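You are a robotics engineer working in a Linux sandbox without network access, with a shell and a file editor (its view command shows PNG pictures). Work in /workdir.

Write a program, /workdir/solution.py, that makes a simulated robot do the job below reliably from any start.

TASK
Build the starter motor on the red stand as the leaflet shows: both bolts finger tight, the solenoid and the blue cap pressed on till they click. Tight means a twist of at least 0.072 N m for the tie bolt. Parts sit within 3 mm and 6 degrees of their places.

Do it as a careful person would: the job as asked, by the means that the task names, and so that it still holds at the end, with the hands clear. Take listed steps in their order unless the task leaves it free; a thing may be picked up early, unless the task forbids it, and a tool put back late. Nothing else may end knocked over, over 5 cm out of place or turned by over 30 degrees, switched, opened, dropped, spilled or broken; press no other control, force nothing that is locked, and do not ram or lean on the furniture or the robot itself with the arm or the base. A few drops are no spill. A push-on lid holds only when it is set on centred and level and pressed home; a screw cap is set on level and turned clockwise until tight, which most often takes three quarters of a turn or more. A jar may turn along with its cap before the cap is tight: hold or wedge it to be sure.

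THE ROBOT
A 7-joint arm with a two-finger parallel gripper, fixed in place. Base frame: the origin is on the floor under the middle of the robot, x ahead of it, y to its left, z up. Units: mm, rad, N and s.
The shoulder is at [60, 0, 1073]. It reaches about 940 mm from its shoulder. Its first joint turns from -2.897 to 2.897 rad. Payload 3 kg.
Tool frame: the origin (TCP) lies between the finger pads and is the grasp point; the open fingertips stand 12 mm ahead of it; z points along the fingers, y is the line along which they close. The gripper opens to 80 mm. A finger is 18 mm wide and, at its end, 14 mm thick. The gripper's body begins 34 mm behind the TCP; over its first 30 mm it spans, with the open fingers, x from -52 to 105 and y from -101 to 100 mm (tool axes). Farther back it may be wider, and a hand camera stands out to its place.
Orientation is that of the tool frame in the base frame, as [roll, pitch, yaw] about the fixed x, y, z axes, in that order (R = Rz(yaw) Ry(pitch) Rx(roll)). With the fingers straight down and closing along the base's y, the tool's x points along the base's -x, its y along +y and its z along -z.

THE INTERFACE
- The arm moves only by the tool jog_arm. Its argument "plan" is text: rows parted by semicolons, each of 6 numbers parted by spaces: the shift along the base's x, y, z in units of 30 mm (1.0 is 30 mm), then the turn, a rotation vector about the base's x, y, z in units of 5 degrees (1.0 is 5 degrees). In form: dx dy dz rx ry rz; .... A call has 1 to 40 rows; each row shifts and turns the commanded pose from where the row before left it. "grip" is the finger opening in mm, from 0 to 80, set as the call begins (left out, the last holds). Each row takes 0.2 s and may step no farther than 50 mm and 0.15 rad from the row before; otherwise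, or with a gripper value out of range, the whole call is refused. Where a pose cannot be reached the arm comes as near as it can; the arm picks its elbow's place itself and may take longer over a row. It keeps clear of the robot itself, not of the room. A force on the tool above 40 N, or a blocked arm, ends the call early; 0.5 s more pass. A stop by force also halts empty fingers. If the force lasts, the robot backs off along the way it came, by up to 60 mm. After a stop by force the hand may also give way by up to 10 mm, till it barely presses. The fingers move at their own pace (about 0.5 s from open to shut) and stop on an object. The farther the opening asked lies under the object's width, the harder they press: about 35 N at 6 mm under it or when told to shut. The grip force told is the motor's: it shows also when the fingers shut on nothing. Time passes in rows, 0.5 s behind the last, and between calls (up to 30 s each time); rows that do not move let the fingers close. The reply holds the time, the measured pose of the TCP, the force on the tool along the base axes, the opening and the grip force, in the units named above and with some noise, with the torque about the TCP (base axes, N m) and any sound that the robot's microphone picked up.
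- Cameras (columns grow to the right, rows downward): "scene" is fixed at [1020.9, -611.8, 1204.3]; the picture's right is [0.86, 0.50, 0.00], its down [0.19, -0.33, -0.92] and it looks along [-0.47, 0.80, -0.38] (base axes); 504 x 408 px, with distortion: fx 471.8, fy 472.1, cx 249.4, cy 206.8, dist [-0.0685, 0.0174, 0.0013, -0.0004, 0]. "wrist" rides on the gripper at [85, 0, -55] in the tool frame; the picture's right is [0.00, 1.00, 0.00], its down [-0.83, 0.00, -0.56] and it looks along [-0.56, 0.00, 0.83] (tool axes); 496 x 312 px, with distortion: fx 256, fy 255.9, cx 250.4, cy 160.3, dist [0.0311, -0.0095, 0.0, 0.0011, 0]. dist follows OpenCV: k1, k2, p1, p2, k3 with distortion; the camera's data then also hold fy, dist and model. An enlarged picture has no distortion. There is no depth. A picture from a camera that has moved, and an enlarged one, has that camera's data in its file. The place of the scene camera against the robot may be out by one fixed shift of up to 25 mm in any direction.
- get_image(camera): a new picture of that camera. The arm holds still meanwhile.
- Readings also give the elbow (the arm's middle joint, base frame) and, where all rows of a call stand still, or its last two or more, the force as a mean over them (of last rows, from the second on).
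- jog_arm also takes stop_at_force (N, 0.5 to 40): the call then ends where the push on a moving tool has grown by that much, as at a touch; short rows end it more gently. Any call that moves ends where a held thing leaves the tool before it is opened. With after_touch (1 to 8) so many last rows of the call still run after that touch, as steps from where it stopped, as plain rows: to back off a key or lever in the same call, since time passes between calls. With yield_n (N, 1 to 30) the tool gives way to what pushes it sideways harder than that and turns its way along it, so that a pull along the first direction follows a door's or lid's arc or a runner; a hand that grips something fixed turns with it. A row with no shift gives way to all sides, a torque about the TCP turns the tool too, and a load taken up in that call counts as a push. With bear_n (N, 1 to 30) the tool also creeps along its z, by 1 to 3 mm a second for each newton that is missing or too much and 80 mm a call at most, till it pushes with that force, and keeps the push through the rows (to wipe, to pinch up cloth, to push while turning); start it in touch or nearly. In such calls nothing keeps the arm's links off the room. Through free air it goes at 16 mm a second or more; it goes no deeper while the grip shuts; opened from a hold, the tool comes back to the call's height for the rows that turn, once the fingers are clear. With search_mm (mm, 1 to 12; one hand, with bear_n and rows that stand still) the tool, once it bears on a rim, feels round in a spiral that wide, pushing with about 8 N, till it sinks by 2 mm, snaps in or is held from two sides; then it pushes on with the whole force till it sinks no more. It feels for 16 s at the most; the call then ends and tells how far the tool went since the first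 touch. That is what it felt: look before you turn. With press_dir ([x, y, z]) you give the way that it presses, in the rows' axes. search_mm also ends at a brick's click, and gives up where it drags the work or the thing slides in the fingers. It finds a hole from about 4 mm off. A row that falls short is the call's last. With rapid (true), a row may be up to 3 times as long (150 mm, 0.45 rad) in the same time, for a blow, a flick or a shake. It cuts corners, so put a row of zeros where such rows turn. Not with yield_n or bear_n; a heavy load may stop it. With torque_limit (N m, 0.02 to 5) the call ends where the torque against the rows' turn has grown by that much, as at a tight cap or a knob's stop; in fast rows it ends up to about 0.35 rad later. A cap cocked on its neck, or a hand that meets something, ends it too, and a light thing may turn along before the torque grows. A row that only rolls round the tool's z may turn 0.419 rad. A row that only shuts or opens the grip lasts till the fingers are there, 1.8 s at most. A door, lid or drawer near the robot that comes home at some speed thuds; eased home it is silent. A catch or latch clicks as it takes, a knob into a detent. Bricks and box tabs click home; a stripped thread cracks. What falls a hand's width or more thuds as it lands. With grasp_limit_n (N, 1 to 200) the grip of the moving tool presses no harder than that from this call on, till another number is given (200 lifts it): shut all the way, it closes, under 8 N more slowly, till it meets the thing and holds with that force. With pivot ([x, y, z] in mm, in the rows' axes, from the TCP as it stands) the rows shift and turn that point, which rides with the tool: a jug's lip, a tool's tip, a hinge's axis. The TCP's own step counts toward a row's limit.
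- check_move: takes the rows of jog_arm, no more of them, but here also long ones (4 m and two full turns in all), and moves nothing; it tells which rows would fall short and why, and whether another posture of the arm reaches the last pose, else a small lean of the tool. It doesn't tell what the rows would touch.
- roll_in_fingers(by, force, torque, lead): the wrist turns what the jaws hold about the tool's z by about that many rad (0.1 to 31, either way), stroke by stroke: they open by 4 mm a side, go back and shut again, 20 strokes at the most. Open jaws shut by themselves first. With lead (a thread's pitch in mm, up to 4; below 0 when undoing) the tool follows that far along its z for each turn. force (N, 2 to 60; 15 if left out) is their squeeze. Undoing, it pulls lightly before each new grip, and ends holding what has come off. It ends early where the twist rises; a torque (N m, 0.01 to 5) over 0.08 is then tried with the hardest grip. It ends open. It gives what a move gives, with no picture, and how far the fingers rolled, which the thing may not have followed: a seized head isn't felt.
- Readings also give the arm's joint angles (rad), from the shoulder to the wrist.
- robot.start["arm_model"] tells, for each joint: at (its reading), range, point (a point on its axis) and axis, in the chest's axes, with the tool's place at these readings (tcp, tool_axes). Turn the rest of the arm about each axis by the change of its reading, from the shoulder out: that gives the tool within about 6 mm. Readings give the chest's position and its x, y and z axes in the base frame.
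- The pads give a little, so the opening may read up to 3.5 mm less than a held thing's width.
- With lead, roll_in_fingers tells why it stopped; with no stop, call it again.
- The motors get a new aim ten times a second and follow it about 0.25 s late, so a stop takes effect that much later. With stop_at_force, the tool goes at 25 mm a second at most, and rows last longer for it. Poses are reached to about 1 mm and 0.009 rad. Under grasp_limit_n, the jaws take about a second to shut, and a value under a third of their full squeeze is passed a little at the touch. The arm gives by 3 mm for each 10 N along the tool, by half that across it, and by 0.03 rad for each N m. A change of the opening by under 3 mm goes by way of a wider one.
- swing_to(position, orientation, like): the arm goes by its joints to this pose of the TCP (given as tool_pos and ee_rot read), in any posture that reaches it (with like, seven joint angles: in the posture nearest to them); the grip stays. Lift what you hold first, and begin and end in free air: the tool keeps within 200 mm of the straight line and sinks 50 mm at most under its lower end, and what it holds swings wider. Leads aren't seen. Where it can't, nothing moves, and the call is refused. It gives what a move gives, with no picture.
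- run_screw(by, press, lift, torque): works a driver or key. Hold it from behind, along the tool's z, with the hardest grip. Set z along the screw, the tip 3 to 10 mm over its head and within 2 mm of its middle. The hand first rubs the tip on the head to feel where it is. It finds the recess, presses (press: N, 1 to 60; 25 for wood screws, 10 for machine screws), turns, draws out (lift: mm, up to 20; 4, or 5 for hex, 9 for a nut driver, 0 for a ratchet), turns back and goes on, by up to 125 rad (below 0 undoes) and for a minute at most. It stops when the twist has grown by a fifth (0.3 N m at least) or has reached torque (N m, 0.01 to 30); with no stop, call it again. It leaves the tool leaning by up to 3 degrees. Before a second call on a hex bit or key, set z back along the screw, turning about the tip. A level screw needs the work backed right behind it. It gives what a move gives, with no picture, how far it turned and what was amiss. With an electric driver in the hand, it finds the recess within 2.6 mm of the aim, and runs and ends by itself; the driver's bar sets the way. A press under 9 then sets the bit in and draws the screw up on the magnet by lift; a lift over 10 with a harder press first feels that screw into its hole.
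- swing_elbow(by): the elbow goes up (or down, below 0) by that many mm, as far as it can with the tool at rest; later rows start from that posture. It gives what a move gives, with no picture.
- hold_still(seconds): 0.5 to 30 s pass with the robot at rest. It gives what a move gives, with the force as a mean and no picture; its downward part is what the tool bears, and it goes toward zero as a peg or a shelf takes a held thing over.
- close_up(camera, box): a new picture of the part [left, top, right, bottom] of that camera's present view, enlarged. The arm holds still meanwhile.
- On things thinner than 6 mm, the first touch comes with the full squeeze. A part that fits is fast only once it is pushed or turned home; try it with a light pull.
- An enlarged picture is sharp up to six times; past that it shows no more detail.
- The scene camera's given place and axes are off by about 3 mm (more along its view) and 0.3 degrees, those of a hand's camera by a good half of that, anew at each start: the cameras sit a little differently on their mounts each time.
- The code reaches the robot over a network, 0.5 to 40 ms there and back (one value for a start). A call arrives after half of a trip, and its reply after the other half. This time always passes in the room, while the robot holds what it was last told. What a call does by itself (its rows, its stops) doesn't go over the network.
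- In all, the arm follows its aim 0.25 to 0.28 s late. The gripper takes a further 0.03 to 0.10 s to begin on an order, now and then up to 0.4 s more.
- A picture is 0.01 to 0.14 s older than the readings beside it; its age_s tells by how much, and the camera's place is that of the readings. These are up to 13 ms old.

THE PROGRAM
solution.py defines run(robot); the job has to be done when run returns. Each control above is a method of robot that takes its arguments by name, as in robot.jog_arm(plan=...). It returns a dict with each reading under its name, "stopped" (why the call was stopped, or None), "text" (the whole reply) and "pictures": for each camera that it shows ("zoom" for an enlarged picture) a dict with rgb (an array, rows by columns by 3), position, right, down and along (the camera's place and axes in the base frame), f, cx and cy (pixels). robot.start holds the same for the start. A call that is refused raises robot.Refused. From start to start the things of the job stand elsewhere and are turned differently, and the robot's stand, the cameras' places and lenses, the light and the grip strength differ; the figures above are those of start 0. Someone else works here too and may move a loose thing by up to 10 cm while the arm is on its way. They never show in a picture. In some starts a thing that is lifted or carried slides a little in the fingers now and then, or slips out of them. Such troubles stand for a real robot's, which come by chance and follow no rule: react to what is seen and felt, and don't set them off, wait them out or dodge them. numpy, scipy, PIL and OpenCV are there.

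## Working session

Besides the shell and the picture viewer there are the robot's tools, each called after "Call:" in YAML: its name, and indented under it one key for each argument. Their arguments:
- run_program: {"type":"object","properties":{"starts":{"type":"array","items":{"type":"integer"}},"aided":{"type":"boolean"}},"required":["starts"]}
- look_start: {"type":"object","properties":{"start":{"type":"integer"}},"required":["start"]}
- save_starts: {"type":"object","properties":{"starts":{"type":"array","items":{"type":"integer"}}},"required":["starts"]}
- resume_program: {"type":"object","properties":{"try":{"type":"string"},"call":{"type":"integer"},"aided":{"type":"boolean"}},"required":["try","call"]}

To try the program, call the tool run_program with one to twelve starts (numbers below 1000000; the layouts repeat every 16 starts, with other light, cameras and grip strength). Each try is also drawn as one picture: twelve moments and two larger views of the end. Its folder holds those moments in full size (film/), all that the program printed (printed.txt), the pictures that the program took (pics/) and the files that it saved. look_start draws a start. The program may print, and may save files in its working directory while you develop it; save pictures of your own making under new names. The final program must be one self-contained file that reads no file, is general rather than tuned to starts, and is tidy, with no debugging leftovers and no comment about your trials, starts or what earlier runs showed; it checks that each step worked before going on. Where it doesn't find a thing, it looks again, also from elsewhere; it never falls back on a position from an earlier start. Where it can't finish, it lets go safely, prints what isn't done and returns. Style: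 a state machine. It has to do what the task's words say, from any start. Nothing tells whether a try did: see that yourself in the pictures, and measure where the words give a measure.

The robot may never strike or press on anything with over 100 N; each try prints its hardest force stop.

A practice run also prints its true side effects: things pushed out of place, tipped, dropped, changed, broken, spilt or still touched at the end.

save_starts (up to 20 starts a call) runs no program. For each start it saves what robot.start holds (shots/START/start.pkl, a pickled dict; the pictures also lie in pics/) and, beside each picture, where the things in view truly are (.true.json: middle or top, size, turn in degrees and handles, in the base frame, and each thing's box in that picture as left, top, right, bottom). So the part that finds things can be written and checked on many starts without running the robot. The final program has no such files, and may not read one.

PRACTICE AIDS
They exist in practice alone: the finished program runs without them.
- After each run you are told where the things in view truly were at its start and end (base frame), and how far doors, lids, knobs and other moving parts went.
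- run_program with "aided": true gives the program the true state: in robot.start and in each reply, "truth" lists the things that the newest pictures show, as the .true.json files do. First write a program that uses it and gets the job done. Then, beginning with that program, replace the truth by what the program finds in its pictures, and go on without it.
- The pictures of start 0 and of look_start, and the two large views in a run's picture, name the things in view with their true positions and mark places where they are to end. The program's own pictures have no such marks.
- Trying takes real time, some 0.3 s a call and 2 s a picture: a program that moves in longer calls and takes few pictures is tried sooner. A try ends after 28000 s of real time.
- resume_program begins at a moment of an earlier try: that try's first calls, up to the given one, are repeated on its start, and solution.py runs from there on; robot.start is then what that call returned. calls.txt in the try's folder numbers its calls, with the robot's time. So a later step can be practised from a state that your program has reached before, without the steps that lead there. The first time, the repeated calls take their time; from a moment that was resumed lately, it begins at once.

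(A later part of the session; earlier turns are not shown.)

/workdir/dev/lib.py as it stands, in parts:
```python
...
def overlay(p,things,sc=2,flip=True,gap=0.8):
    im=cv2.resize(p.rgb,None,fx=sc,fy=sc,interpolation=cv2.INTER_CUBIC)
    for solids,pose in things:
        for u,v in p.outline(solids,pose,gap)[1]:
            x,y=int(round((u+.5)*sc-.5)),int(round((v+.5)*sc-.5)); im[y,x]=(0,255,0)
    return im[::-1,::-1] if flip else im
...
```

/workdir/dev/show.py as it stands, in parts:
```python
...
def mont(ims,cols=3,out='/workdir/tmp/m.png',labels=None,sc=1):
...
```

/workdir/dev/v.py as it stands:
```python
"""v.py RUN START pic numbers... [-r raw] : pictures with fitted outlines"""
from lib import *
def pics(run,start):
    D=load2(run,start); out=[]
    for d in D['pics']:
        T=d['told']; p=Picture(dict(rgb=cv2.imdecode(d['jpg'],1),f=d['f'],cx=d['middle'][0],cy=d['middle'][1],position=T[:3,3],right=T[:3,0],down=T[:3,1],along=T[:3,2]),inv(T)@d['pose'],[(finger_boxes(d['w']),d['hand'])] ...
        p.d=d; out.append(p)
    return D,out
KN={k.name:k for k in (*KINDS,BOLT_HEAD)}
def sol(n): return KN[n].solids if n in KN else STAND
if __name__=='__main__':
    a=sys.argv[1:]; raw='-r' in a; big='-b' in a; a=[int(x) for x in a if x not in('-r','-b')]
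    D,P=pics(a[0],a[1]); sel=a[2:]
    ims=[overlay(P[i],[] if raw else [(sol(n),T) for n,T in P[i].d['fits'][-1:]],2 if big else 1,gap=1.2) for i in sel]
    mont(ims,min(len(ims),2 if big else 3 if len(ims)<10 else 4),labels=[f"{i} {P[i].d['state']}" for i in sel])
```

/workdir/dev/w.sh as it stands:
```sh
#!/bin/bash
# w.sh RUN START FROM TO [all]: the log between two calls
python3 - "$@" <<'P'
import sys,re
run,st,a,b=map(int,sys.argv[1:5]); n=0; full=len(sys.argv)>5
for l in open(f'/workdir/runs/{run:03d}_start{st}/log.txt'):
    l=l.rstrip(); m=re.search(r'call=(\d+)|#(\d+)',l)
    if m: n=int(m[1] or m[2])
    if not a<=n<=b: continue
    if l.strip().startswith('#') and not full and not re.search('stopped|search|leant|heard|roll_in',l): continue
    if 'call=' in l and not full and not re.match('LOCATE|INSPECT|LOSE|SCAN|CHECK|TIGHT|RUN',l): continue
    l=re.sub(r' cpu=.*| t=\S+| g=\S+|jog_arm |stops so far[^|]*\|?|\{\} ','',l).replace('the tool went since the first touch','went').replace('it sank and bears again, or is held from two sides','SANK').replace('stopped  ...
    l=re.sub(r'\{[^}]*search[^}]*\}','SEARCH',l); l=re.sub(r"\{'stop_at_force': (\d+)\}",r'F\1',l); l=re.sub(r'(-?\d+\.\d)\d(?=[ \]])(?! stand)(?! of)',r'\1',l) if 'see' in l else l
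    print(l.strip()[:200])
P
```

```bash
cd /workdir; dev/w.sh 27 60 327 333 a | grep '#'; dev/w.sh 27 60 338 380 | grep -v '#'; echo ==51; dev/w.sh 27 51 384 425; echo ==48; dev/w.sh 27 48 408 600 | grep -v -e SCAN -e strays | cut -c1-110 | tail -22; echo ==59;  dev/w.sh 27 59 500 545 | cut -c1-250; echo ==62; dev/w.sh 27 62 150 190; dev/w.sh 27 62 340 355 a
```

```text
#327 4 t=636.0 p=[694.1, 220.6, 893.0] F=[0.4, 0.9, -0.6] w=38.4
#328 16 F5 p=[695.3, 221.3, 856.9] F=[-0.1, -0.1, -0.4] w=38.4
#329 2 {'grip': 0.0} p=[694.9, 221.3, 856.1] F=[-1.3, -0.4, 0.6] w=23.8
#330 8 t=643.0 p=[695.7, 220.2, 884.3] F=[0.1, -0.3, -5.1] w=23.8
#331 37 t=651.5 p=[633.0, -63.5, 963.7] F=[-0.6, -0.5, 2.8] w=7.7
#332 2 {'grip': 17.7} p=[632.9, -63.6, 963.9] F=[-0.5, -0.3, 0.7] w=17.7
#333 9 t=655.8 p=[631.9, -64.5, 1000.6] F=[-0.2, -0.5, 0.8] w=17.7 heard: thud, thud |
SCAN armature call=338
strays [(0.27, [-40, 6, 21], 90), (0.26, [-32, 4, 21], 90), (0.26, [-29, 6, 21], 90)]
best 63 0.27 stand[13.46 17.55 20.90 167.68 90.00 0.00] lean 90 of 0.26/90 0.26/90 0.21/90 0.17/90 0.17/90
best 65 0.22 stand[43.93 14.95 21.31 -179.57 89.63 -7.98] lean 90 of 0.21/90 0.20/90 0.20/90 0.18/91 0.17/88
best 65 0.21 stand[-39.93 18.53 20.90 -4.14 90.00 0.00] lean 90 of 0.17/90 0.17/90 0.15/90 0.15/90 0.14/90
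best 67 0.65 stand[-42.52 41.89 20.77 -0.12 89.95 0.04] lean 90 of 0.62/90 0.00/90 0.00/90 0.00/90 0.00/90
LOCATE armature call=358
see [68] 0.82 stand[94.4 84.7 0.0 -0.0 0.0 0.0]
blue cap cost 9.0 tilt 15 lean 15 open 41.0 skew 0,0 PARK
see [69] 0.72 stand[94.4 84.6 -0.0 -0.0 0.0 0.0]
CHECK_GRIP armature call=368
see [70] 0.81 stand[-160.2 -111.8 7.3 -0.1 0.2 41.6] grip[-0.2 -0.2 0.0 -0.0 0.1 -0.0]
==51
#386 12 t=913.1 p=[378.6, 679.1, 926.9] F=[-0.5, -0.5, 0.5] w=0.1 row 8: the held thing left the tool; RESET
LOSE tie bolt call=386
AGAIN the part was lost
SCAN tie bolt call=388
strays [(0.22, [-258, 119, 4], 89), (0.2, [-262, 129, 4], 89), (0.19, [28, 30, 4], 89)]
best 76 0.22 stand[-289.49 184.73 2.45 -0.00 88.50 -64.32] lean 89 of 0.20/89 0.19/89 0.19/89 0.19/89 0.19/89
best 78 0.45 stand[-310.72 94.87 52.39 87.30 44.24 88.46] lean 88 of 0.41/89 0.32/89 -0.12/88 -0.14/89 -0.17/88
LOCATE tie bolt call=402
see [79] 0.49 stand[-310.7 94.4 52.8 87.5 44.2 88.9]
tie bolt cost 27.4 tilt 70 lean 18 open 19.0 skew 0,0
see [80] 0.18 stand[-310.6 94.6 52.7 87.5 44.2 88.7]
AGAIN the part could not be gripped
LOCATE tie bolt call=413
see [81] 0.49 stand[-310.7 94.2 52.9 87.6 44.2 89.1]
tie bolt cost 27.4 tilt 70 lean 18 open 19.0 skew 0,0
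see [82] 0.16 stand[-310.7 94.5 52.4 87.3 44.1 88.8]
==48
see [114] 0.66 stand[-230.8 66.0 4.9 -0.2 1.1 -0.0]
tie bolt cost 3.7 tilt 0 lean 1 open 24.0 skew 0,0
see [115] 0.63 stand[-230.9 65.4 4.9 -0.4 1.2 -0.1]
CHECK_GRIP tie bolt call=513
see [116] 0.63 stand[-0.3 36.4 205.9 -0.0 0.0 0.0] grip[0.9 0.4 0.8 0.1 0.0 -0.0]
#520 20 F8 p=[623.8, 319.9, 958.2] F=[-0.9, 0.0, 0.2] w=9.2 row 20: TOUCH
INSPECT tie bolt call=522
see [117, 118] 0.61 stand[-0.0 36.5 67.2 -0.0 0.0 0.1]
RUN_DOWN tie bolt call=526
#531 roll_in_fingers 1 {'by': 25.132741228718345, 'force': 20, 'torque': 0.08, 'lead': 1.0} p=[623.9, 319.7, 9
best 120 0.63 stand[-0.21 37.18 64.56 -0.00 0.00 42.60] lean 0 of 0.63/0 0.54/0 0.53/0
AGAIN the bolt does not go in
RUN_DOWN tie bolt call=536
#543 roll_in_fingers 1 {'by': 16.37411887627108, 'force': 20, 'torque': 0.08, 'lead': 1.0} p=[623.2, 319.8, 95
best 122 0.63 stand[-0.30 36.69 61.25 0.00 0.00 63.35] lean 0 of 0.56/0 0.47/0 0.40/0
LOCATE tie bolt call=548
see [123] 0.70 stand[-219.1 9.9 52.0 -0.0 0.0 -20.6]
return spring cost 5.7 tilt 0 lean 0 open 26.0 skew 0,0 PARK
see [124] 0.54 stand[-219.2 9.9 51.9 -0.0 0.0 -20.5]
CHECK_GRIP tie bolt call=557
see [125] 0.58 stand[-72.5 -146.4 7.5 0.0 0.2 85.9] grip[1.0 0.5 -0.3 -0.0 0.1 -8.9]
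#561 9 F8 p=[442.5, 242.0, 760.4] F=[-0.2, 0.2, 0.2] w=10.6 row 7: TOUCH
==59
TIGHTEN tie bolt call=500
#505 roll_in_fingers 1 {'by': 3.7699111843077517, 'force': 20, 'torque': 0.06, 'lead': 1.0} p=[340.6, 531.7, 952.6] F=[-0.8, -0.5, -0.6] w=17.2 fingers rolled: 3.77 | strokes: 3
see [102] 0.65 stand[-0.0 36.7 61.7 0.0 -0.0 114.7]
#514 roll_in_fingers 1 {'by': 3.7699111843077517, 'force': 20, 'torque': 0.06, 'lead': 1.0} p=[288.5, 479.6, 952.1] F=[0.5, -0.1, -0.1] w=20.4 fingers rolled: 3.77 | strokes: 5
see [103] 0.68 stand[0.0 -37.3 61.4 0.0 0.0 71.1]
TIGHTEN tie bolt call=516
#521 roll_in_fingers 1 {'by': 1.8849555921538759, 'force': 20, 'torque': 0.14, 'lead': 1.0} p=[341.0, 531.7, 951.9] F=[-0.2, -0.1, 0.1] w=16.2 fingers rolled: 1.885 | strokes: 2
see [104] 0.59 stand[-0.5 36.5 61.7 0.0 -0.0 126.8]
#531 roll_in_fingers 1 {'by': 1.8849555921538759, 'force': 20, 'torque': 0.14, 'lead': 1.0} p=[289.2, 479.4, 952.1] F=[0.2, -0.4, 0.1] w=17.1 fingers rolled: 1.885 | strokes: 3
see [105] 0.64 stand[-0.1 -37.3 61.3 0.0 -0.0 128.3]
TIGHTEN tie bolt call=533
#537 roll_in_fingers 1 {'by': 3.7699111843077517, 'force': 20, 'torque': 0.1, 'lead': 1.0} p=[340.7, 532.2, 953.3] F=[-0.2, -0.5, 0.5] w=17.2 fingers rolled: 0.646 | strokes: 2 | stopped: the twist at
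see [106] 0.59 stand[0.9 36.8 61.8 0.0 -0.0 142.0]
#541 8 F5 p=[289.0, 480.1, 960.1] F=[0.3, 0.2, 0.2] w=17.2 row 4: TOUCH
==62
see [20, 21] 0.54 stand[-0.1 15.5 97.5 -0.0 -0.0 -39.1]
see [20, 21] 0.54 stand[-0.1 15.5 97.4 -0.0 -0.0 -39.2]
LOCATE planet gear call=151
see [22] 0.62 stand[-192.5 -93.7 -0.0 0.0 -0.0 13.2]
planet gear cost 7.5 tilt 10 lean 10 open 32.5 skew 0,0
see [23] 0.52 stand[-192.5 -93.7 -0.1 0.0 -0.0 13.6]
CHECK_GRIP planet gear call=160
see [24] 0.71 stand[-11.8 -7.6 116.8 -0.1 0.0 -45.1] grip[-0.4 -0.7 -1.0 0.0 -0.2 0.3]
#163 20 F8 p=[623.3, 98.0, 852.5] F=[-0.5, -0.1, 0.1] w=16.7 row 19: TOUCH
INSPECT planet gear call=165
see [25, 26] 0.54 stand[-12.3 -6.2 97.9 0.0 -0.0 -44.9]
see [25, 26] 0.36 stand[0.1 15.3 97.7 0.0 0.0 -38.9]
see [25, 26] 0.54 stand[-12.3 -6.2 97.9 0.0 -0.0 -44.9]
LOCATE planet gear call=169
see [27] 0.70 stand[-297.3 141.1 0.0 -0.0 -0.0 11.3]
planet gear cost 44.8 tilt 10 lean 10 open 80 skew 0,-24
#174 20 {'grip': 80.0} p=[785.2, 409.3, 841.0] F=[3.0, -2.0, 1.5] w=80.0  row 16: the force on the tool passed its limit at 48 N (the readings are from after the stop); RESET
AGAIN the arm met something on its way
LOCATE planet gear call=175
see [28] 0.69 stand[-297.3 141.1 0.0 -0.0 -0.0 11.3]
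planet gear cost 45.6 tilt 5 lean 5 open 32.5 skew 6,0
see [29] 0.59 stand[-297.4 141.1 -0.1 -0.0 -0.0 11.4]
CHECK_GRIP planet gear call=186
see [30] 0.46 stand[11.4 -6.4 115.2 -0.1 -0.0 -155.7] grip[-0.3 -1.1 2.2 -0.5 -0.0 5.6]
#340 15 {'grip': 80.0} p=[681.7, 110.0, 1016.0] F=[0.5, -0.1, 0.1] w=79.5
see [66, 67] 0.63 stand[-0.0 36.7 67.2 0.0 0.0 72.1]
RUN_DOWN tie bolt call=341
#342 16 {'grip': 18.0} p=[667.2, 83.8, 972.9] F=[-0.3, 0.3, 0.3] w=17.7
#343 9 F5 p=[667.3, 83.9, 957.4] F=[-0.2, 1.0, -0.3] w=17.7
#344 4 t=745.8 p=[667.3, 83.9, 957.4] F=[0.2, -0.1, -0.5] w=17.7
#345 roll_in_fingers 1 {'by': 25.132741228718345, 'force': 20, 'torque': 0.08, 'lead': 1.0} p=[667.4, 85.3, 955.0] F=[0.5, -0.1, 0.0] w=16.4  fingers rolled: 21.293 | strokes: 8
#346 7 t=816.6 p=[666.8, 85.5, 973.4] F=[0.0, 0.4, -0.6] w=16.4
#348 4 t=818.0 p=[666.8, 85.8, 985.1] F=[1.0, 0.9, 0.7] w=16.4
#349 40 {'grip': 80.0} p=[666.6, 82.1, 987.1] F=[-0.8, 0.0, 0.1] w=79.9 out of reach, approached as far as the arm can: row 6 (row 6: joint 2, 7 at its end (1 is at the shoulder); short by 1.0 mm and 
PUT_BACK tie bolt call=350
LET_GO tie bolt call=350
#351 2 {'grip': 80.0} p=[666.5, 82.0, 987.0] F=[0.1, 0.3, 0.4] w=79.9
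#352 12 t=823.1 p=[665.2, 83.9, 1059.3] F=[0.3, -0.6, -0.1] w=79.9 out of reach, approached as far as the arm can: row 9 (row 9: joint 7 at its end (1 is at the shoulder); short by 11.0 mm and 0.0 rad
END left=6 call=352
```

```bash
cd /workdir; dev/w.sh 27 53 100 135 | cut -c1-150;  dev/w.sh 27 56 340 362| cut -c1-150; cd dev; cat > q.py <<'E'
from v import *
ims=[];lab=[]
for st,sel in((53,(12,13,14,15,16)),):
    D,P=pics(27,st)
    for i in sel: ims.append(overlay(P[i],[],1)); lab.append(f'{st} {i} {P[i].d["state"]}')
ims.append(cv2.resize(cv2.imread(sorted(glob.glob('../runs/027_start53/film/*'))[3])[...,::-1],(496,312))); lab.append('film')
mont(ims,3,labels=lab)
E
python3 q.py; ls ../runs/027_start53/film | head -20; grep -h -A12 '"tool box' ../shots/*/pics/*.true.json | tr -d ' \n' | cut -c1-600
```

```text
see [10, 11] 0.78 stand[-0.3 0.5 30.1 0.1 -0.0 75.0]
LOCATE planet carrier call=103
see [12] 0.66 stand[-147.4 152.5 -0.0 0.0 0.0 113.3]
planet carrier cost 2.6 tilt 0 lean 0 open 56.0 skew 0,0
see [13] -0.01 stand[-147.4 152.5 -0.0 0.0 0.0 113.2]
AGAIN the part was not where it had been seen
LOCATE planet carrier call=108
see [14] 0.04 stand[-152.0 148.7 -0.0 0.0 0.0 149.4]
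LOSE planet carrier call=112
AGAIN the part was lost
SCAN planet carrier call=112
strays [(0.29, [-126, 72, 16], 72), (0.28, [-102, 102, 16], 72), (0.26, [-101, 103, 16], 72)]
best 14 0.29 stand[-138.23 100.31 5.35 0.00 71.68 -66.65] lean 72 of 0.28/72 0.26/72 0.22/180 0.22/180 0.22/72
best 16 0.19 stand[-113.23 107.31 64.64 179.25 -0.06 179.94] lean 179 of 0.19/180 0.14/1 0.13/1 0.13/72 0.12/73
best 16 0.28 stand[-108.25 131.87 5.35 0.00 71.68 -79.06] lean 72 of 0.26/72 0.22/180 0.22/180 0.22/72 0.22/180
best 18 0.21 stand[-112.82 111.88 64.22 -178.32 0.40 165.08] lean 178 of 0.21/178 0.21/178 0.21/178 0.21/178 0.20/178
best 18 0.22 stand[-134.26 161.84 5.35 0.00 71.68 -85.27] lean 72 of 0.20/72 0.19/72 0.19/72 0.16/72 0.10/0
best 20 0.13 stand[-127.95 161.76 6.69 29.87 70.14 -60.03] lean 73 of 0.12/74 0.08/72 0.06/72 0.06/71
best 20 0.10 stand[-170.06 320.02 -0.00 -0.00 -0.00 45.08] lean 0 of 0.10/0 0.10/0 0.08/180 0.07/180 0.07/180
SCAN planet carrier call=134
strays [(0.39, [12, 16, 16], 72), (0.39, [12, 19, 16], 72), (0.36, [12, 13, 16], 72)]
#340 37 t=708.6 p=[467.7, 584.1, 902.6] F=[-0.1, 0.8, 2.9] w=0.2 row 21: the held thing left the tool; RESET
LOSE tie bolt call=340
AGAIN the part was lost
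SCAN tie bolt call=342
strays [(0.61, [93, 53, 55], 89), (0.61, [91, 55, 55], 89), (0.59, [93, 56, 55], 89)]
best 69 0.61 stand[28.67 88.31 53.45 0.00 88.50 -28.87] lean 89 of 0.61/89 0.59/89 0.44/89 0.43/89 0.42/89
best 71 0.41 stand[8.54 130.78 3.14 85.44 75.01 55.99] lean 89 of 0.41/89 0.40/88 0.27/88 0.26/89 0.26/88
LOCATE tie bolt call=357
see [72] 0.53 stand[-228.6 66.6 5.0 0.0 0.0 9.1]
see [72] 0.67 stand[-230.2 66.6 4.9 0.1 0.7 8.7]
tie bolt cost 3.8 tilt 0 lean 1 open 24.0 skew 0,0
see [73] 0.58 stand[-230.4 66.4 4.9 0.1 0.9 8.6]
00_0s.png
01_22s.png
02_52s.png
03_79s.png
04_140s.png
05_182s.png
06_225s.png
07_299s.png
08_380s.png
09_491s.png
10_621s.png
11_740s.png
```

View /workdir/tmp/m.png

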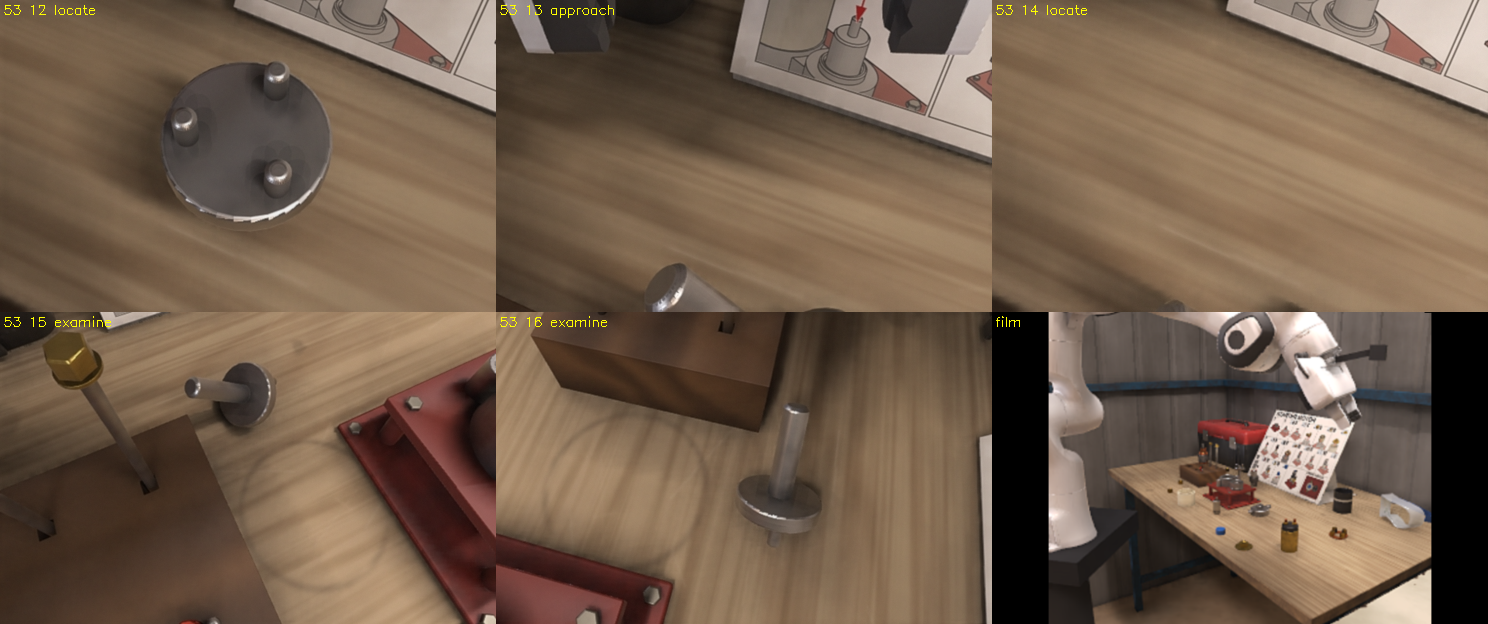

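```bash
cd /workdir; wc -l src/*; cat src/a_geometry* src/b_parts*
```

```text
  261 src/a_geometry.py
  216 src/b_parts.py
  352 src/c_vision.py
  197 src/d_arm.py
  198 src/e_bench.py
  235 src/f_plan.py
  501 src/g_job.py
 1960 total
"""Builds the starter motor on the red stand, as a state machine.

The parts are known by their shapes. Their outlines are fitted to the edges in the hand
camera's pictures: on the bench, in the fingers and once more on the motor.
Units are mm, N and s; angles are in degrees unless a name or comment says rad.
A pose is a 4 x 4 matrix in the base frame.
"""
import copy
import itertools
from collections import Counter
from dataclasses import dataclass, field, replace
from functools import cache, cached_property

import cv2
import numpy as np
from scipy import ndimage
from scipy.interpolate import interp1d
from scipy.spatial import ConvexHull
from scipy.spatial.transform import Rotation


# ---------------------------------------------------------------------------- geometry

def shift(x=0.0, y=0.0, z=0.0):
    pose = np.eye(4)
    pose[:3, 3] = x, y, z
    return pose


def turn(axis, degrees):
    i, j = {'x': (1, 2), 'y': (2, 0), 'z': (0, 1)}[axis]
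    cos, sin = np.cos(np.radians(degrees)), np.sin(np.radians(degrees))
    pose = np.eye(4)
    pose[i, i], pose[i, j], pose[j, i], pose[j, j] = cos, -sin, sin, cos
    return pose


def twist(six):
    """The pose given by a shift and a rotation vector (rad)."""
    pose = shift(*six[:3])
    pose[:3, :3] = Rotation.from_rotvec(six[3:]).as_matrix()
    return pose


inv = np.linalg.inv
norm = np.linalg.norm


def unit(vectors):
    return vectors / (norm(vectors, axis=-1, keepdims=True) + 1e-12)


def apply(pose, points):
    return np.asarray(points, float) @ pose[:3, :3].T + pose[:3, 3]


def yaw_of(pose):
    return np.degrees(np.arctan2(pose[1, 0], pose[0, 0]))


def lean_of(pose):
    return np.degrees(np.arccos(np.clip(pose[2, 2], -1, 1)))


def wrap(degrees, period=360):
    return (degrees + period / 2) % period - period / 2


def rotation_between(start, end):
    return Rotation.from_matrix(end[:3, :3] @ start[:3, :3].T).as_rotvec()


def line_points(start, end, gap):
    """Points along a line, each followed by the line's direction."""
    start, end = np.asarray(start, float), np.asarray(end, float)
    length = norm(end - start)
    count = max(1, round(length / gap))
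    points = start + (end - start) * ((np.arange(count) + 0.5) / count)[:, None]
    return np.hstack([points, np.tile((end - start) / length, (count, 1))])


def circle(radius, z):
    a = np.arange(16) * np.pi / 8
    return np.c_[radius * np.cos(a), radius * np.sin(a), z + 0 * a]


FAR = 350   # from here on, the camera does not show teeth and coils


class Lathe:
    """A solid of revolution about an upright axis, given by its (radius, height) section."""
    CELL = 0.1

    def __init__(self, *section, at=(0, 0)):
        self.section, self.at = np.array(section, float), np.array(at, float)
        self.radius, self.top = self.section.max(0)
        self.foot = self.section[:, 1].min()

    @cached_property
    def filled(self):
        corners = np.round((self.section - (0, self.foot)) / self.CELL).astype(np.int32) + (0, 1)
        cells = np.zeros(corners.max(0)[::-1] + 2, np.uint8)
        return cv2.erode(cv2.fillPoly(cells, [corners], 1), np.ones((3, 3))) > 0

    def contains(self, points):
        rows = (points[..., 2] - self.foot) / self.CELL + 1.5
        columns = np.hypot(points[..., 0] - self.at[0], points[..., 1] - self.at[1]) / self.CELL
        height, width = self.filled.shape
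        return self.filled[np.clip(rows, 0, height - 1).astype(int),
                           np.minimum(columns + 0.5, width - 1).astype(int)]

    @cached_property
    def shoulders(self):
        """The corners of the section that no other corner both overtops and outreaches."""
        return np.array([corner for corner in self.section if (self.section >= corner).all(1).sum() == 1])

    def distance(self, points):
        """The distance from the solid, with its hollows filled."""
        radii, heights = norm(points[..., :2] - self.at, axis=-1), points[..., 2]
        outside = np.min([np.maximum(radii - r, heights - z) for r, z in self.shoulders], 0)
        return np.maximum(outside, self.foot - heights)

    def profile(self):
        return np.vstack([self.section, self.shoulders]) + (norm(self.at), 0)

    def hulls(self):
        """Sets of points whose convex hulls make up the solid."""
        return [np.vstack([circle(r, self.foot), circle(r, z)]) + (*self.at, 0) for r, z in self.shoulders]

    def edges(self, eye, gap):
        found = []
        bearing = np.arctan2(*(eye[:2] - self.at)[::-1])
        distance = norm(eye[:2] - self.at)
        for (r, z), (next_r, next_z) in zip(self.section, np.roll(self.section, -1, 0)):
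            if r == 0:
                continue
            a = np.linspace(0, 2 * np.pi, max(16, round(2 * np.pi * r / gap)), endpoint=False)
            cos, sin, zero = np.cos(a), np.sin(a), 0 * a
            found.append(np.c_[r * cos, r * sin, z + zero, -sin, cos, zero])
            if r == next_r and distance > r:
                for side in (-1, 1):
                    a = bearing + side * np.arccos(r / distance)
                    x, y = r * np.cos(a), r * np.sin(a)
                    found.append(line_points((x, y, z), (x, y, next_z), gap))
        return np.vstack(found) + (*self.at, 0, 0, 0, 0)


class Cog(Lathe):
    """A spur gear with a bore."""

    def __init__(self, teeth, bore, root, tip, height):
        super().__init__((bore, 0), (root + 0.1, 0), (root + 0.1, height), (bore, height))
        self.radius, self.bore, self.blank = tip, rod(bore, 0, height), rod(tip - 0.4, 0, height)
        self.shoulders = np.array([(tip, height), (tip, 0)])
        a = (np.arange(teeth)[:, None] + (-0.35, -0.12, 0.12, 0.35)).ravel() * 2 * np.pi / teeth
        self.corners = np.c_[np.cos(a), np.sin(a)] * np.tile((root, tip, tip, root), teeth)[:, None]

    def edges(self, eye, gap):
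        found = [self.bore.edges(eye, gap)]
        if norm(eye) > FAR:
            return np.vstack([*found, self.blank.edges(eye, gap)])
        for a, b in zip(self.corners, np.roll(self.corners, -1, 0)):
            found += [line_points((*a, z), (*b, z), gap) for z in (self.foot, self.top)]
            if a @ eye[:2] > 0.86 * self.radius * norm(eye[:2]):
                found.append(line_points((*a, self.foot), (*a, self.top), gap))
        return np.vstack(found)


class Coil(Lathe):
    """A right-handed helical spring."""

    def __init__(self, radius, wire, turns, height):
        super().__init__((radius - wire, 0), (radius + wire, 0), (radius + wire, height), (radius - wire, height))
        self.middle, self.wire, self.turns = radius, wire, turns
        self.lead = (height - 2 * wire) / (2 * np.pi * turns)   # per rad

    def contains(self, points):
        x, y, z = np.moveaxis(points, -1, 0)
        above = wrap(z - self.wire - self.lead * np.arctan2(y, x), 2 * np.pi * self.lead)
        return (np.hypot(np.hypot(x, y) - self.middle, above) < self.wire - 0.05) & (0 < z) & (z < self.top)

    def edges(self, eye, gap):
        if norm(eye) > FAR:
            return super().edges(eye, gap)
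        a = np.arange(0, 2 * np.pi * self.turns, gap / self.middle)
        points = np.c_[self.middle * np.cos(a), self.middle * np.sin(a), self.wire + self.lead * a]
        along = unit(np.c_[-points[:, 1], points[:, 0], self.lead + 0 * a])
        aside = self.wire * unit(np.cross(along, eye - points))
        return np.vstack([np.c_[points + side * aside, along] for side in (-1, 1)])


class Prism:
    """An upright solid on a convex polygon whose corners run anticlockwise."""

    def __init__(self, corners, foot, top):
        self.corners, self.foot, self.top = np.array(corners, float), foot, top
        sides = np.roll(self.corners, -1, 0) - self.corners
        self.normals = sides[:, ::-1] * (1, -1) / norm(sides, axis=1)[:, None]
        self.offsets = (self.normals * self.corners).sum(1)

    def profile(self):
        """Points (radius, height) that bound the solid as it spins about the origin."""
        return [(norm(self.corners, axis=1).max(), z) for z in (self.foot, self.top)]

    def contains(self, points):
        return self.distance(points) < -0.1

    def distance(self, points):
        beside = (points[..., :2] @ self.normals.T - self.offsets).max(-1)
        return np.maximum(beside, np.maximum(self.foot - points[..., 2], points[..., 2] - self.top))

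    def hulls(self):
        return [np.array([(*corner, z) for corner in self.corners for z in (self.foot, self.top)])]

    def edges(self, eye, gap):
        found = []
        for a, b in zip(self.corners, np.roll(self.corners, -1, 0)):
            found += [line_points((*a, z), (*b, z), gap) for z in (self.foot, self.top)]
            found.append(line_points((*a, self.foot), (*a, self.top), gap))
        return np.vstack(found)


def box(x0, x1, y0, y1, foot, top, yaw=0):
    corners = np.array([(x0, y0), (x1, y0), (x1, y1), (x0, y1)])
    return Prism(corners @ turn('z', yaw)[:2, :2].T, foot, top)


def hexagon(across_flats, foot, top, at=(0, 0), yaw=0):
    a = np.radians(yaw + np.arange(0, 360, 60))
    return Prism(np.c_[np.cos(a), np.sin(a)] * across_flats / np.sqrt(3) + at, foot, top)


def rod(radius, foot, top, at=(0, 0)):
    return Lathe((0, foot), (radius, foot), (radius, top), (0, top), at=at)


RAY_STEPS = np.r_[0.4, 0.8, np.arange(1.5, 30, 1.0), np.arange(30, 130, 2.5)]


def hidden(solids, points, eye):
    """Which of the points the solids hide from the eye (all in one frame)."""
    rays = (eye - points) / norm(eye - points, axis=1)[:, None]
    samples = points[:, None] + rays[:, None] * RAY_STEPS[:, None]
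    result = np.zeros(len(points), bool)
    for solid in solids:
        result[~result] = solid.contains(samples[~result]).any(1)
    return result


def outline(solids, eye, gap, screens=()):
    """The points of the solids' edges that the eye sees, and the edges' directions there.

    screens lists other things that may hide them, as (solids, pose in the solids' frame).
    """
    edges = np.vstack([solid.edges(eye, gap) for solid in solids])
    for others, pose in ((solids, np.eye(4)), *screens):
        back = inv(pose)
        edges = edges[~hidden(others, apply(back, edges[:, :3]), apply(back, eye))]
    return edges[:, :3], edges[:, 3:]


# ---------------------------------------------------------------------------- the things

BENCH_HEIGHT = 740      # nominal; the stand's fit gives the true height
SOLENOID_X = 56
LUG_Y = 37
BOLT_PITCH = 1.0
LEAFLET_SLOPE = 2.0
TOOLBOX_HEIGHT = 175
PINS = [tuple(apply(turn('z', a), (14.3, 0, 0))[:2]) for a in (90, 210, 330)]

# The stand's frame: on the bench under the motor's axis, x towards the solenoid.
STAND = [
    Lathe((19.4, 50), (31, 50), (31, 72), (26, 72), (26, 75.8), (24.8, 77), (21.5, 77), (19.4, 74.9)),
    Lathe((11.4, 54.4), (23, 54.4), (23, 72), (15, 72), (15, 75.9), (14, 77), (12.6, 77), (11.4, 75.7),
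          at=(SOLENOID_X, 0)),
    *[Lathe((3.3, 50), (8.2, 50), (8.2, 72), (5.6, 72), (3.3, 69.7), at=(0, y)) for y in (-LUG_Y, LUG_Y)],
    box(-48.3, 91, -54.2, 54.2, 44, 49.8)]
STAND_FOOT = box(-63.2, 106, -68, 68, 0, 6)

# The wooden block's frame: on the bench under the armature's hole.
BOLT_HOLES = (54, 102)
SPARE_HOLE = (0, -66)
BLOCK = [box(-38, 131.8, -96, 27, 0, 52), box(-13.8, 13.8, -80, -52.4, 51.9, 52.1),
         box(53, 67, -73, -59, 51.9, 52.1), rod(3, 52, 64, (102, -66))]

STEEL, BRASS, CREAM = (-0.1, -0.12), (-0.02, 0.24), (-0.04, 0.01)
COPPER, RED, BLUE = (0.16, 0.04), (0.5, -0.05), (-0.48, -0.6)


@dataclass
class Band:
    """A stretch of a part that the fingers can grip."""
    width: float
    low: float
    high: float
    drop: float = 0         # held here, the part has to be let go this far above its place


@dataclass(eq=False)
class Kind:
    """A kind of part. Its frame lies on its axis, at its foot."""
    name: str
    solids: list
    bands: list             # the first is for a standing part
    hue: tuple              # against that of the bench
    entry: float            # this far above its place it begins to engage
    period: float = 0       # it looks the same again after this turn; 0 if it is round
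    notch: float = 3        # a turn that just shows
    reversible: bool = False    # it looks the same upside down
    keyed: bool = False     # the leaflet shows how it is to be turned
    flats: tuple = ()       # directions along which the fingers must close
    marks: tuple = ()       # circles (radius, height) by which it is told from afar
    rests_at: float = 0     # the height of its foot while it waits in the wooden block

    @property
    def height(self):
        return max(solid.top for solid in self.solids)

    @cached_property
    def profile(self):
        return np.vstack([solid.profile() for solid in self.solids])

    @property
    def radius(self):
        return self.profile[:, 0].max()

    @property
    def yaws(self):
        return np.arange(0, self.period or 1, self.notch)

    @property
    def spin(self):
        """How far (rad) a fit may turn it about its axis."""
        return np.radians(self.notch) * bool(self.period)

    @cached_property
    def rests(self):
        """The poses in which it can come to rest on a level floor, with its middle over the origin."""
        hull, found = ConvexHull(np.vstack([self.profile, self.profile * (-1, 1)])), []
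        for ends, (outward, upward, offset) in zip(hull.points[hull.simplices], hull.equations):
            pose = shift(z=-offset) @ turn('y', np.degrees(np.arctan2(outward, -upward)))
            pose[0, 3] = -pose[0, 2] * self.height / 2
            first, last = sorted(apply(pose, np.insert(ends, 1, 0, axis=1))[:, 0])
            if outward > -1e-6 and first < 0 < last and last - first > 0.15 * self.height:
                found.append(pose)
        return [pose for pose in found if not self.reversible or lean_of(pose) < 170]


PINION = Kind(
    'pinion drive',
    [Lathe((0, 18), (18.9, 18), (18.9, 35.8), (17.4, 37.4), (12, 37.4), (12, 59.9), (7.8, 59.9),
           (6.4, 58.3), (6.4, 20), (0, 20)), rod(12, 0, 18.1)],
    bands=[Band(24, 48.5, 60)], hue=STEEL, entry=47, marks=((12, 60), (7.2, 59), (18.9, 35)))
CARRIER = Kind(
    'planet carrier',
    [Lathe((0, 0), (5.1, 0), (6, 1.1), (6, 46.1), (20.9, 46.1), (20.9, 53.3), (20.2, 54), (0, 54)),
     *[Lathe((0, 54), (3, 54), (3, 63.8), (1.9, 64.9), (0, 64.9), at=pin) for pin in PINS]],
    bands=[Band(42, 41.5, 53.3)], hue=STEEL, entry=47, period=120, keyed=True, marks=((20.9, 53),))
PLANET = Kind(
    'planet gear', [Cog(16, 3.3, 7.85, 9.3, 12)],
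    bands=[Band(18.5, 2, 12)], hue=BRASS, entry=11, period=22.5, reversible=True,
    marks=((8.6, 12), (8.8, 2), (3.3, 12)))
RING = Kind(
    'ring gear',
    [Lathe((23.8, 0), (30, 0), (30, 39.8), (25.8, 39.8), (25.8, 43.4), (24.9, 44.9), (23.8, 44.9))],
    bands=[Band(60, 22, 40)], hue=CREAM, entry=38, marks=((30, 40), (23.8, 45), (25.8, 41)))
DISC = Kind(
    'bearing disc',
    [Lathe((5.6, 0), (23.3, 0), (23.3, 2), (11, 2), (11, 13), (6.9, 13), (5.6, 11.5))],
    bands=[Band(22, 7.8, 13)], hue=BRASS, entry=7, marks=((23.3, 2), (11, 13), (6.2, 12)))
ARMATURE = Kind(
    'armature',
    [Lathe((0, 30.3), (20.9, 30.3), (20.9, 66), (12, 75), (12, 92), (4, 92), (4, 108), (3, 109), (0, 109)),
     rod(5, 0, 30.4)],
    bands=[Band(24, 77.5, 92), Band(42, 38, 66)], hue=COPPER, entry=25, marks=((20.9, 66), (12, 92), (3.7, 108)), rests_at=27)
YOKE = Kind(
    'field yoke',
    [Lathe((21.9, 0), (29.9, 0), (29.9, 39.2), (29.9, 45.2), (29.9, 67.8), (27.3, 67.8), (26.3, 66.8),
           (26.3, 63), (21.9, 63))],
    bands=[Band(60, 54, 68)], hue=STEEL, entry=62, marks=((29.9, 68), (26.6, 67), (21.9, 63)))
BRUSHES = Kind(
    'brush ring',
    [Lathe((12.55, 0.2), (25.85, 0.2), (25.85, 2.9), (12.55, 2.9)),
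     *[box(14.5, 23.5, -5, 5, 3, 16, yaw) for yaw in (45, 135, 225, 315)]],
    bands=[Band(47, 6.5, 16)], hue=COPPER, entry=16, period=90, keyed=True, flats=(45, 135), marks=((25.9, 2), (12.5, 3)))
BRACKET = Kind(
    'rear bracket',
    [Lathe((4.25, 0), (30, 0), (30, 16.3), (28.5, 18), (11, 18), (11, 27.8), (10, 29), (4.25, 29)),
     *[Lathe((3.4, 11.4), (7.8, 11.4), (7.8, 17.7), (4.7, 17.7), (3.4, 16.4), at=(0, y))
       for y in (-LUG_Y, LUG_Y)]],
    bands=[Band(22, 19.3, 28)], hue=STEEL, entry=28, period=180, keyed=True, flats=tuple(np.arange(0, 180, 22.5)), marks=((30, 16), (10.7, 28), (4.3, 29)))
BOLT = Kind(
    'tie bolt',
    [rod(6, 136, 137.1), hexagon(10, 137, 146, yaw=30), rod(2.45, 0, 136.2)],
    bands=[Band(10, 138, 146), Band(5, 110, 136, 21)], hue=BRASS, entry=137, period=60, flats=(0, 60, 120), marks=((6, 136), (5.3, 146)), rests_at=5)
BOLT_HEAD = replace(BOLT, name='bolt head', solids=BOLT.solids[:2])
CORE = Kind(
    'solenoid core',
    [Lathe((0, 0), (10.2, 0), (11, 0.8), (11, 7.5), (11, 10.4), (11, 42.5), (9.7, 44), (3, 44), (3, 54.7),
           (1.9, 56), (0, 56))],
    bands=[Band(22, 26, 42.5)], hue=STEEL, entry=23, marks=((10.8, 43), (3, 55), (11, 1)))
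SPRING = Kind(
    'return spring', [Coil(5.05, 0.65, 6, 20)],
    bands=[Band(12, 2, 20)], hue=RED, entry=12, period=360, notch=20, reversible=True,
    marks=((5.8, 20), (5.8, 10), (5.8, 1)), rests_at=52)
CAN = Kind(
    'solenoid can',
    [Lathe((0, 0), (21.9, 0), (21.9, 56.2), (20.8, 56.7), (20.8, 66), (20.3, 67), (0, 67)),
     *[solid for y in (-11, 11) for solid in (rod(3.3, 71, 82, (0, y)), hexagon(11, 67, 71, (0, y), 90))]],
    bands=[Band(44, 37, 56)], hue=STEEL, entry=48, period=180, keyed=True, flats=tuple(range(0, 180, 18)), marks=((20.8, 67), (21.9, 56), (21.9, 0)))
CAP = Kind(
    'blue cap', [Lathe((0, 0), (13.4, 0), (13.4, 12.8), (12.5, 14), (0, 14))],
    bands=[Band(27, 2, 13)], hue=BLUE, entry=11, marks=((13.2, 13.5),))
KINDS = (PINION, CARRIER, PLANET, RING, DISC, ARMATURE, YOKE, BRUSHES, BRACKET, BOLT, CORE, SPRING, CAN, CAP)


@dataclass(eq=False)
class Thing:
    kind: Kind
    pose: np.ndarray
    score: float = 0.0
    balked: list = field(default_factory=list)      # poses in which the hand did not get to it

    @property
    def middle(self):
        return apply(self.pose, (0, 0, self.kind.height / 2))

    @property
    def neck(self):
        """The thing's frame, raised to where it is gripped."""
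        return self.pose @ shift(z=self.kind.bands[0].low + 4)

    @property
    def stands(self):
        return lean_of(self.pose) < 8

    @property
    def uphill(self):
        """The direction, about its own axis, of the side that is uppermost."""
        return np.degrees(np.arctan2(self.pose[2, 1], self.pose[2, 0]))

    def skin(self):
        """Points on the thing's outside, however it is turned about its axis."""
        rings = [circle(r, z) for r, z in self.kind.profile]
        return apply(self.pose, np.vstack([*rings, np.linspace(0, (0, 0, self.kind.height), 15)]))

    def hulls(self):
        return [apply(self.pose, hull) for solid in self.kind.solids for hull in solid.hulls()]

    @property
    def top(self):
        return self.skin()[:, 2].max()

    def bounds(self, margin):
        """Points around the thing, that far off it."""
        ends = self.kind.profile[:, 1].min() - margin / 2, self.kind.height + margin / 2
        return apply(self.pose, np.vstack([circle(self.kind.radius + margin, z) for z in ends]))


@dataclass
class Step:
    kind: Kind
    seat: tuple             # where the part's foot belongs, in the stand's frame
    fastening: str = ''
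    proud: float = 0        # it rests this much higher before it is fastened


LEAFLET = [
    Step(PINION, (0, 0, 30)), Step(CARRIER, (0, 0, 44)), *[Step(PLANET, (*pin, 98)) for pin in PINS],
    Step(RING, (0, 0, 72)), Step(DISC, (0, 0, 110)), Step(ARMATURE, (0, 0, 98)), Step(YOKE, (0, 0, 112)),
    Step(BRUSHES, (0, 0, 175)), Step(BRACKET, (0, 0, 180)),
    *[Step(BOLT, (0, y, 61.7), 'screw', 6) for y in (LUG_Y, -LUG_Y)],
    Step(CORE, (SOLENOID_X, 0, 54.4)), Step(SPRING, (SOLENOID_X, 0, 98.4)),
    Step(CAN, (SOLENOID_X, 0, 72), 'press'), Step(CAP, (0, 0, 199), 'press')]
```

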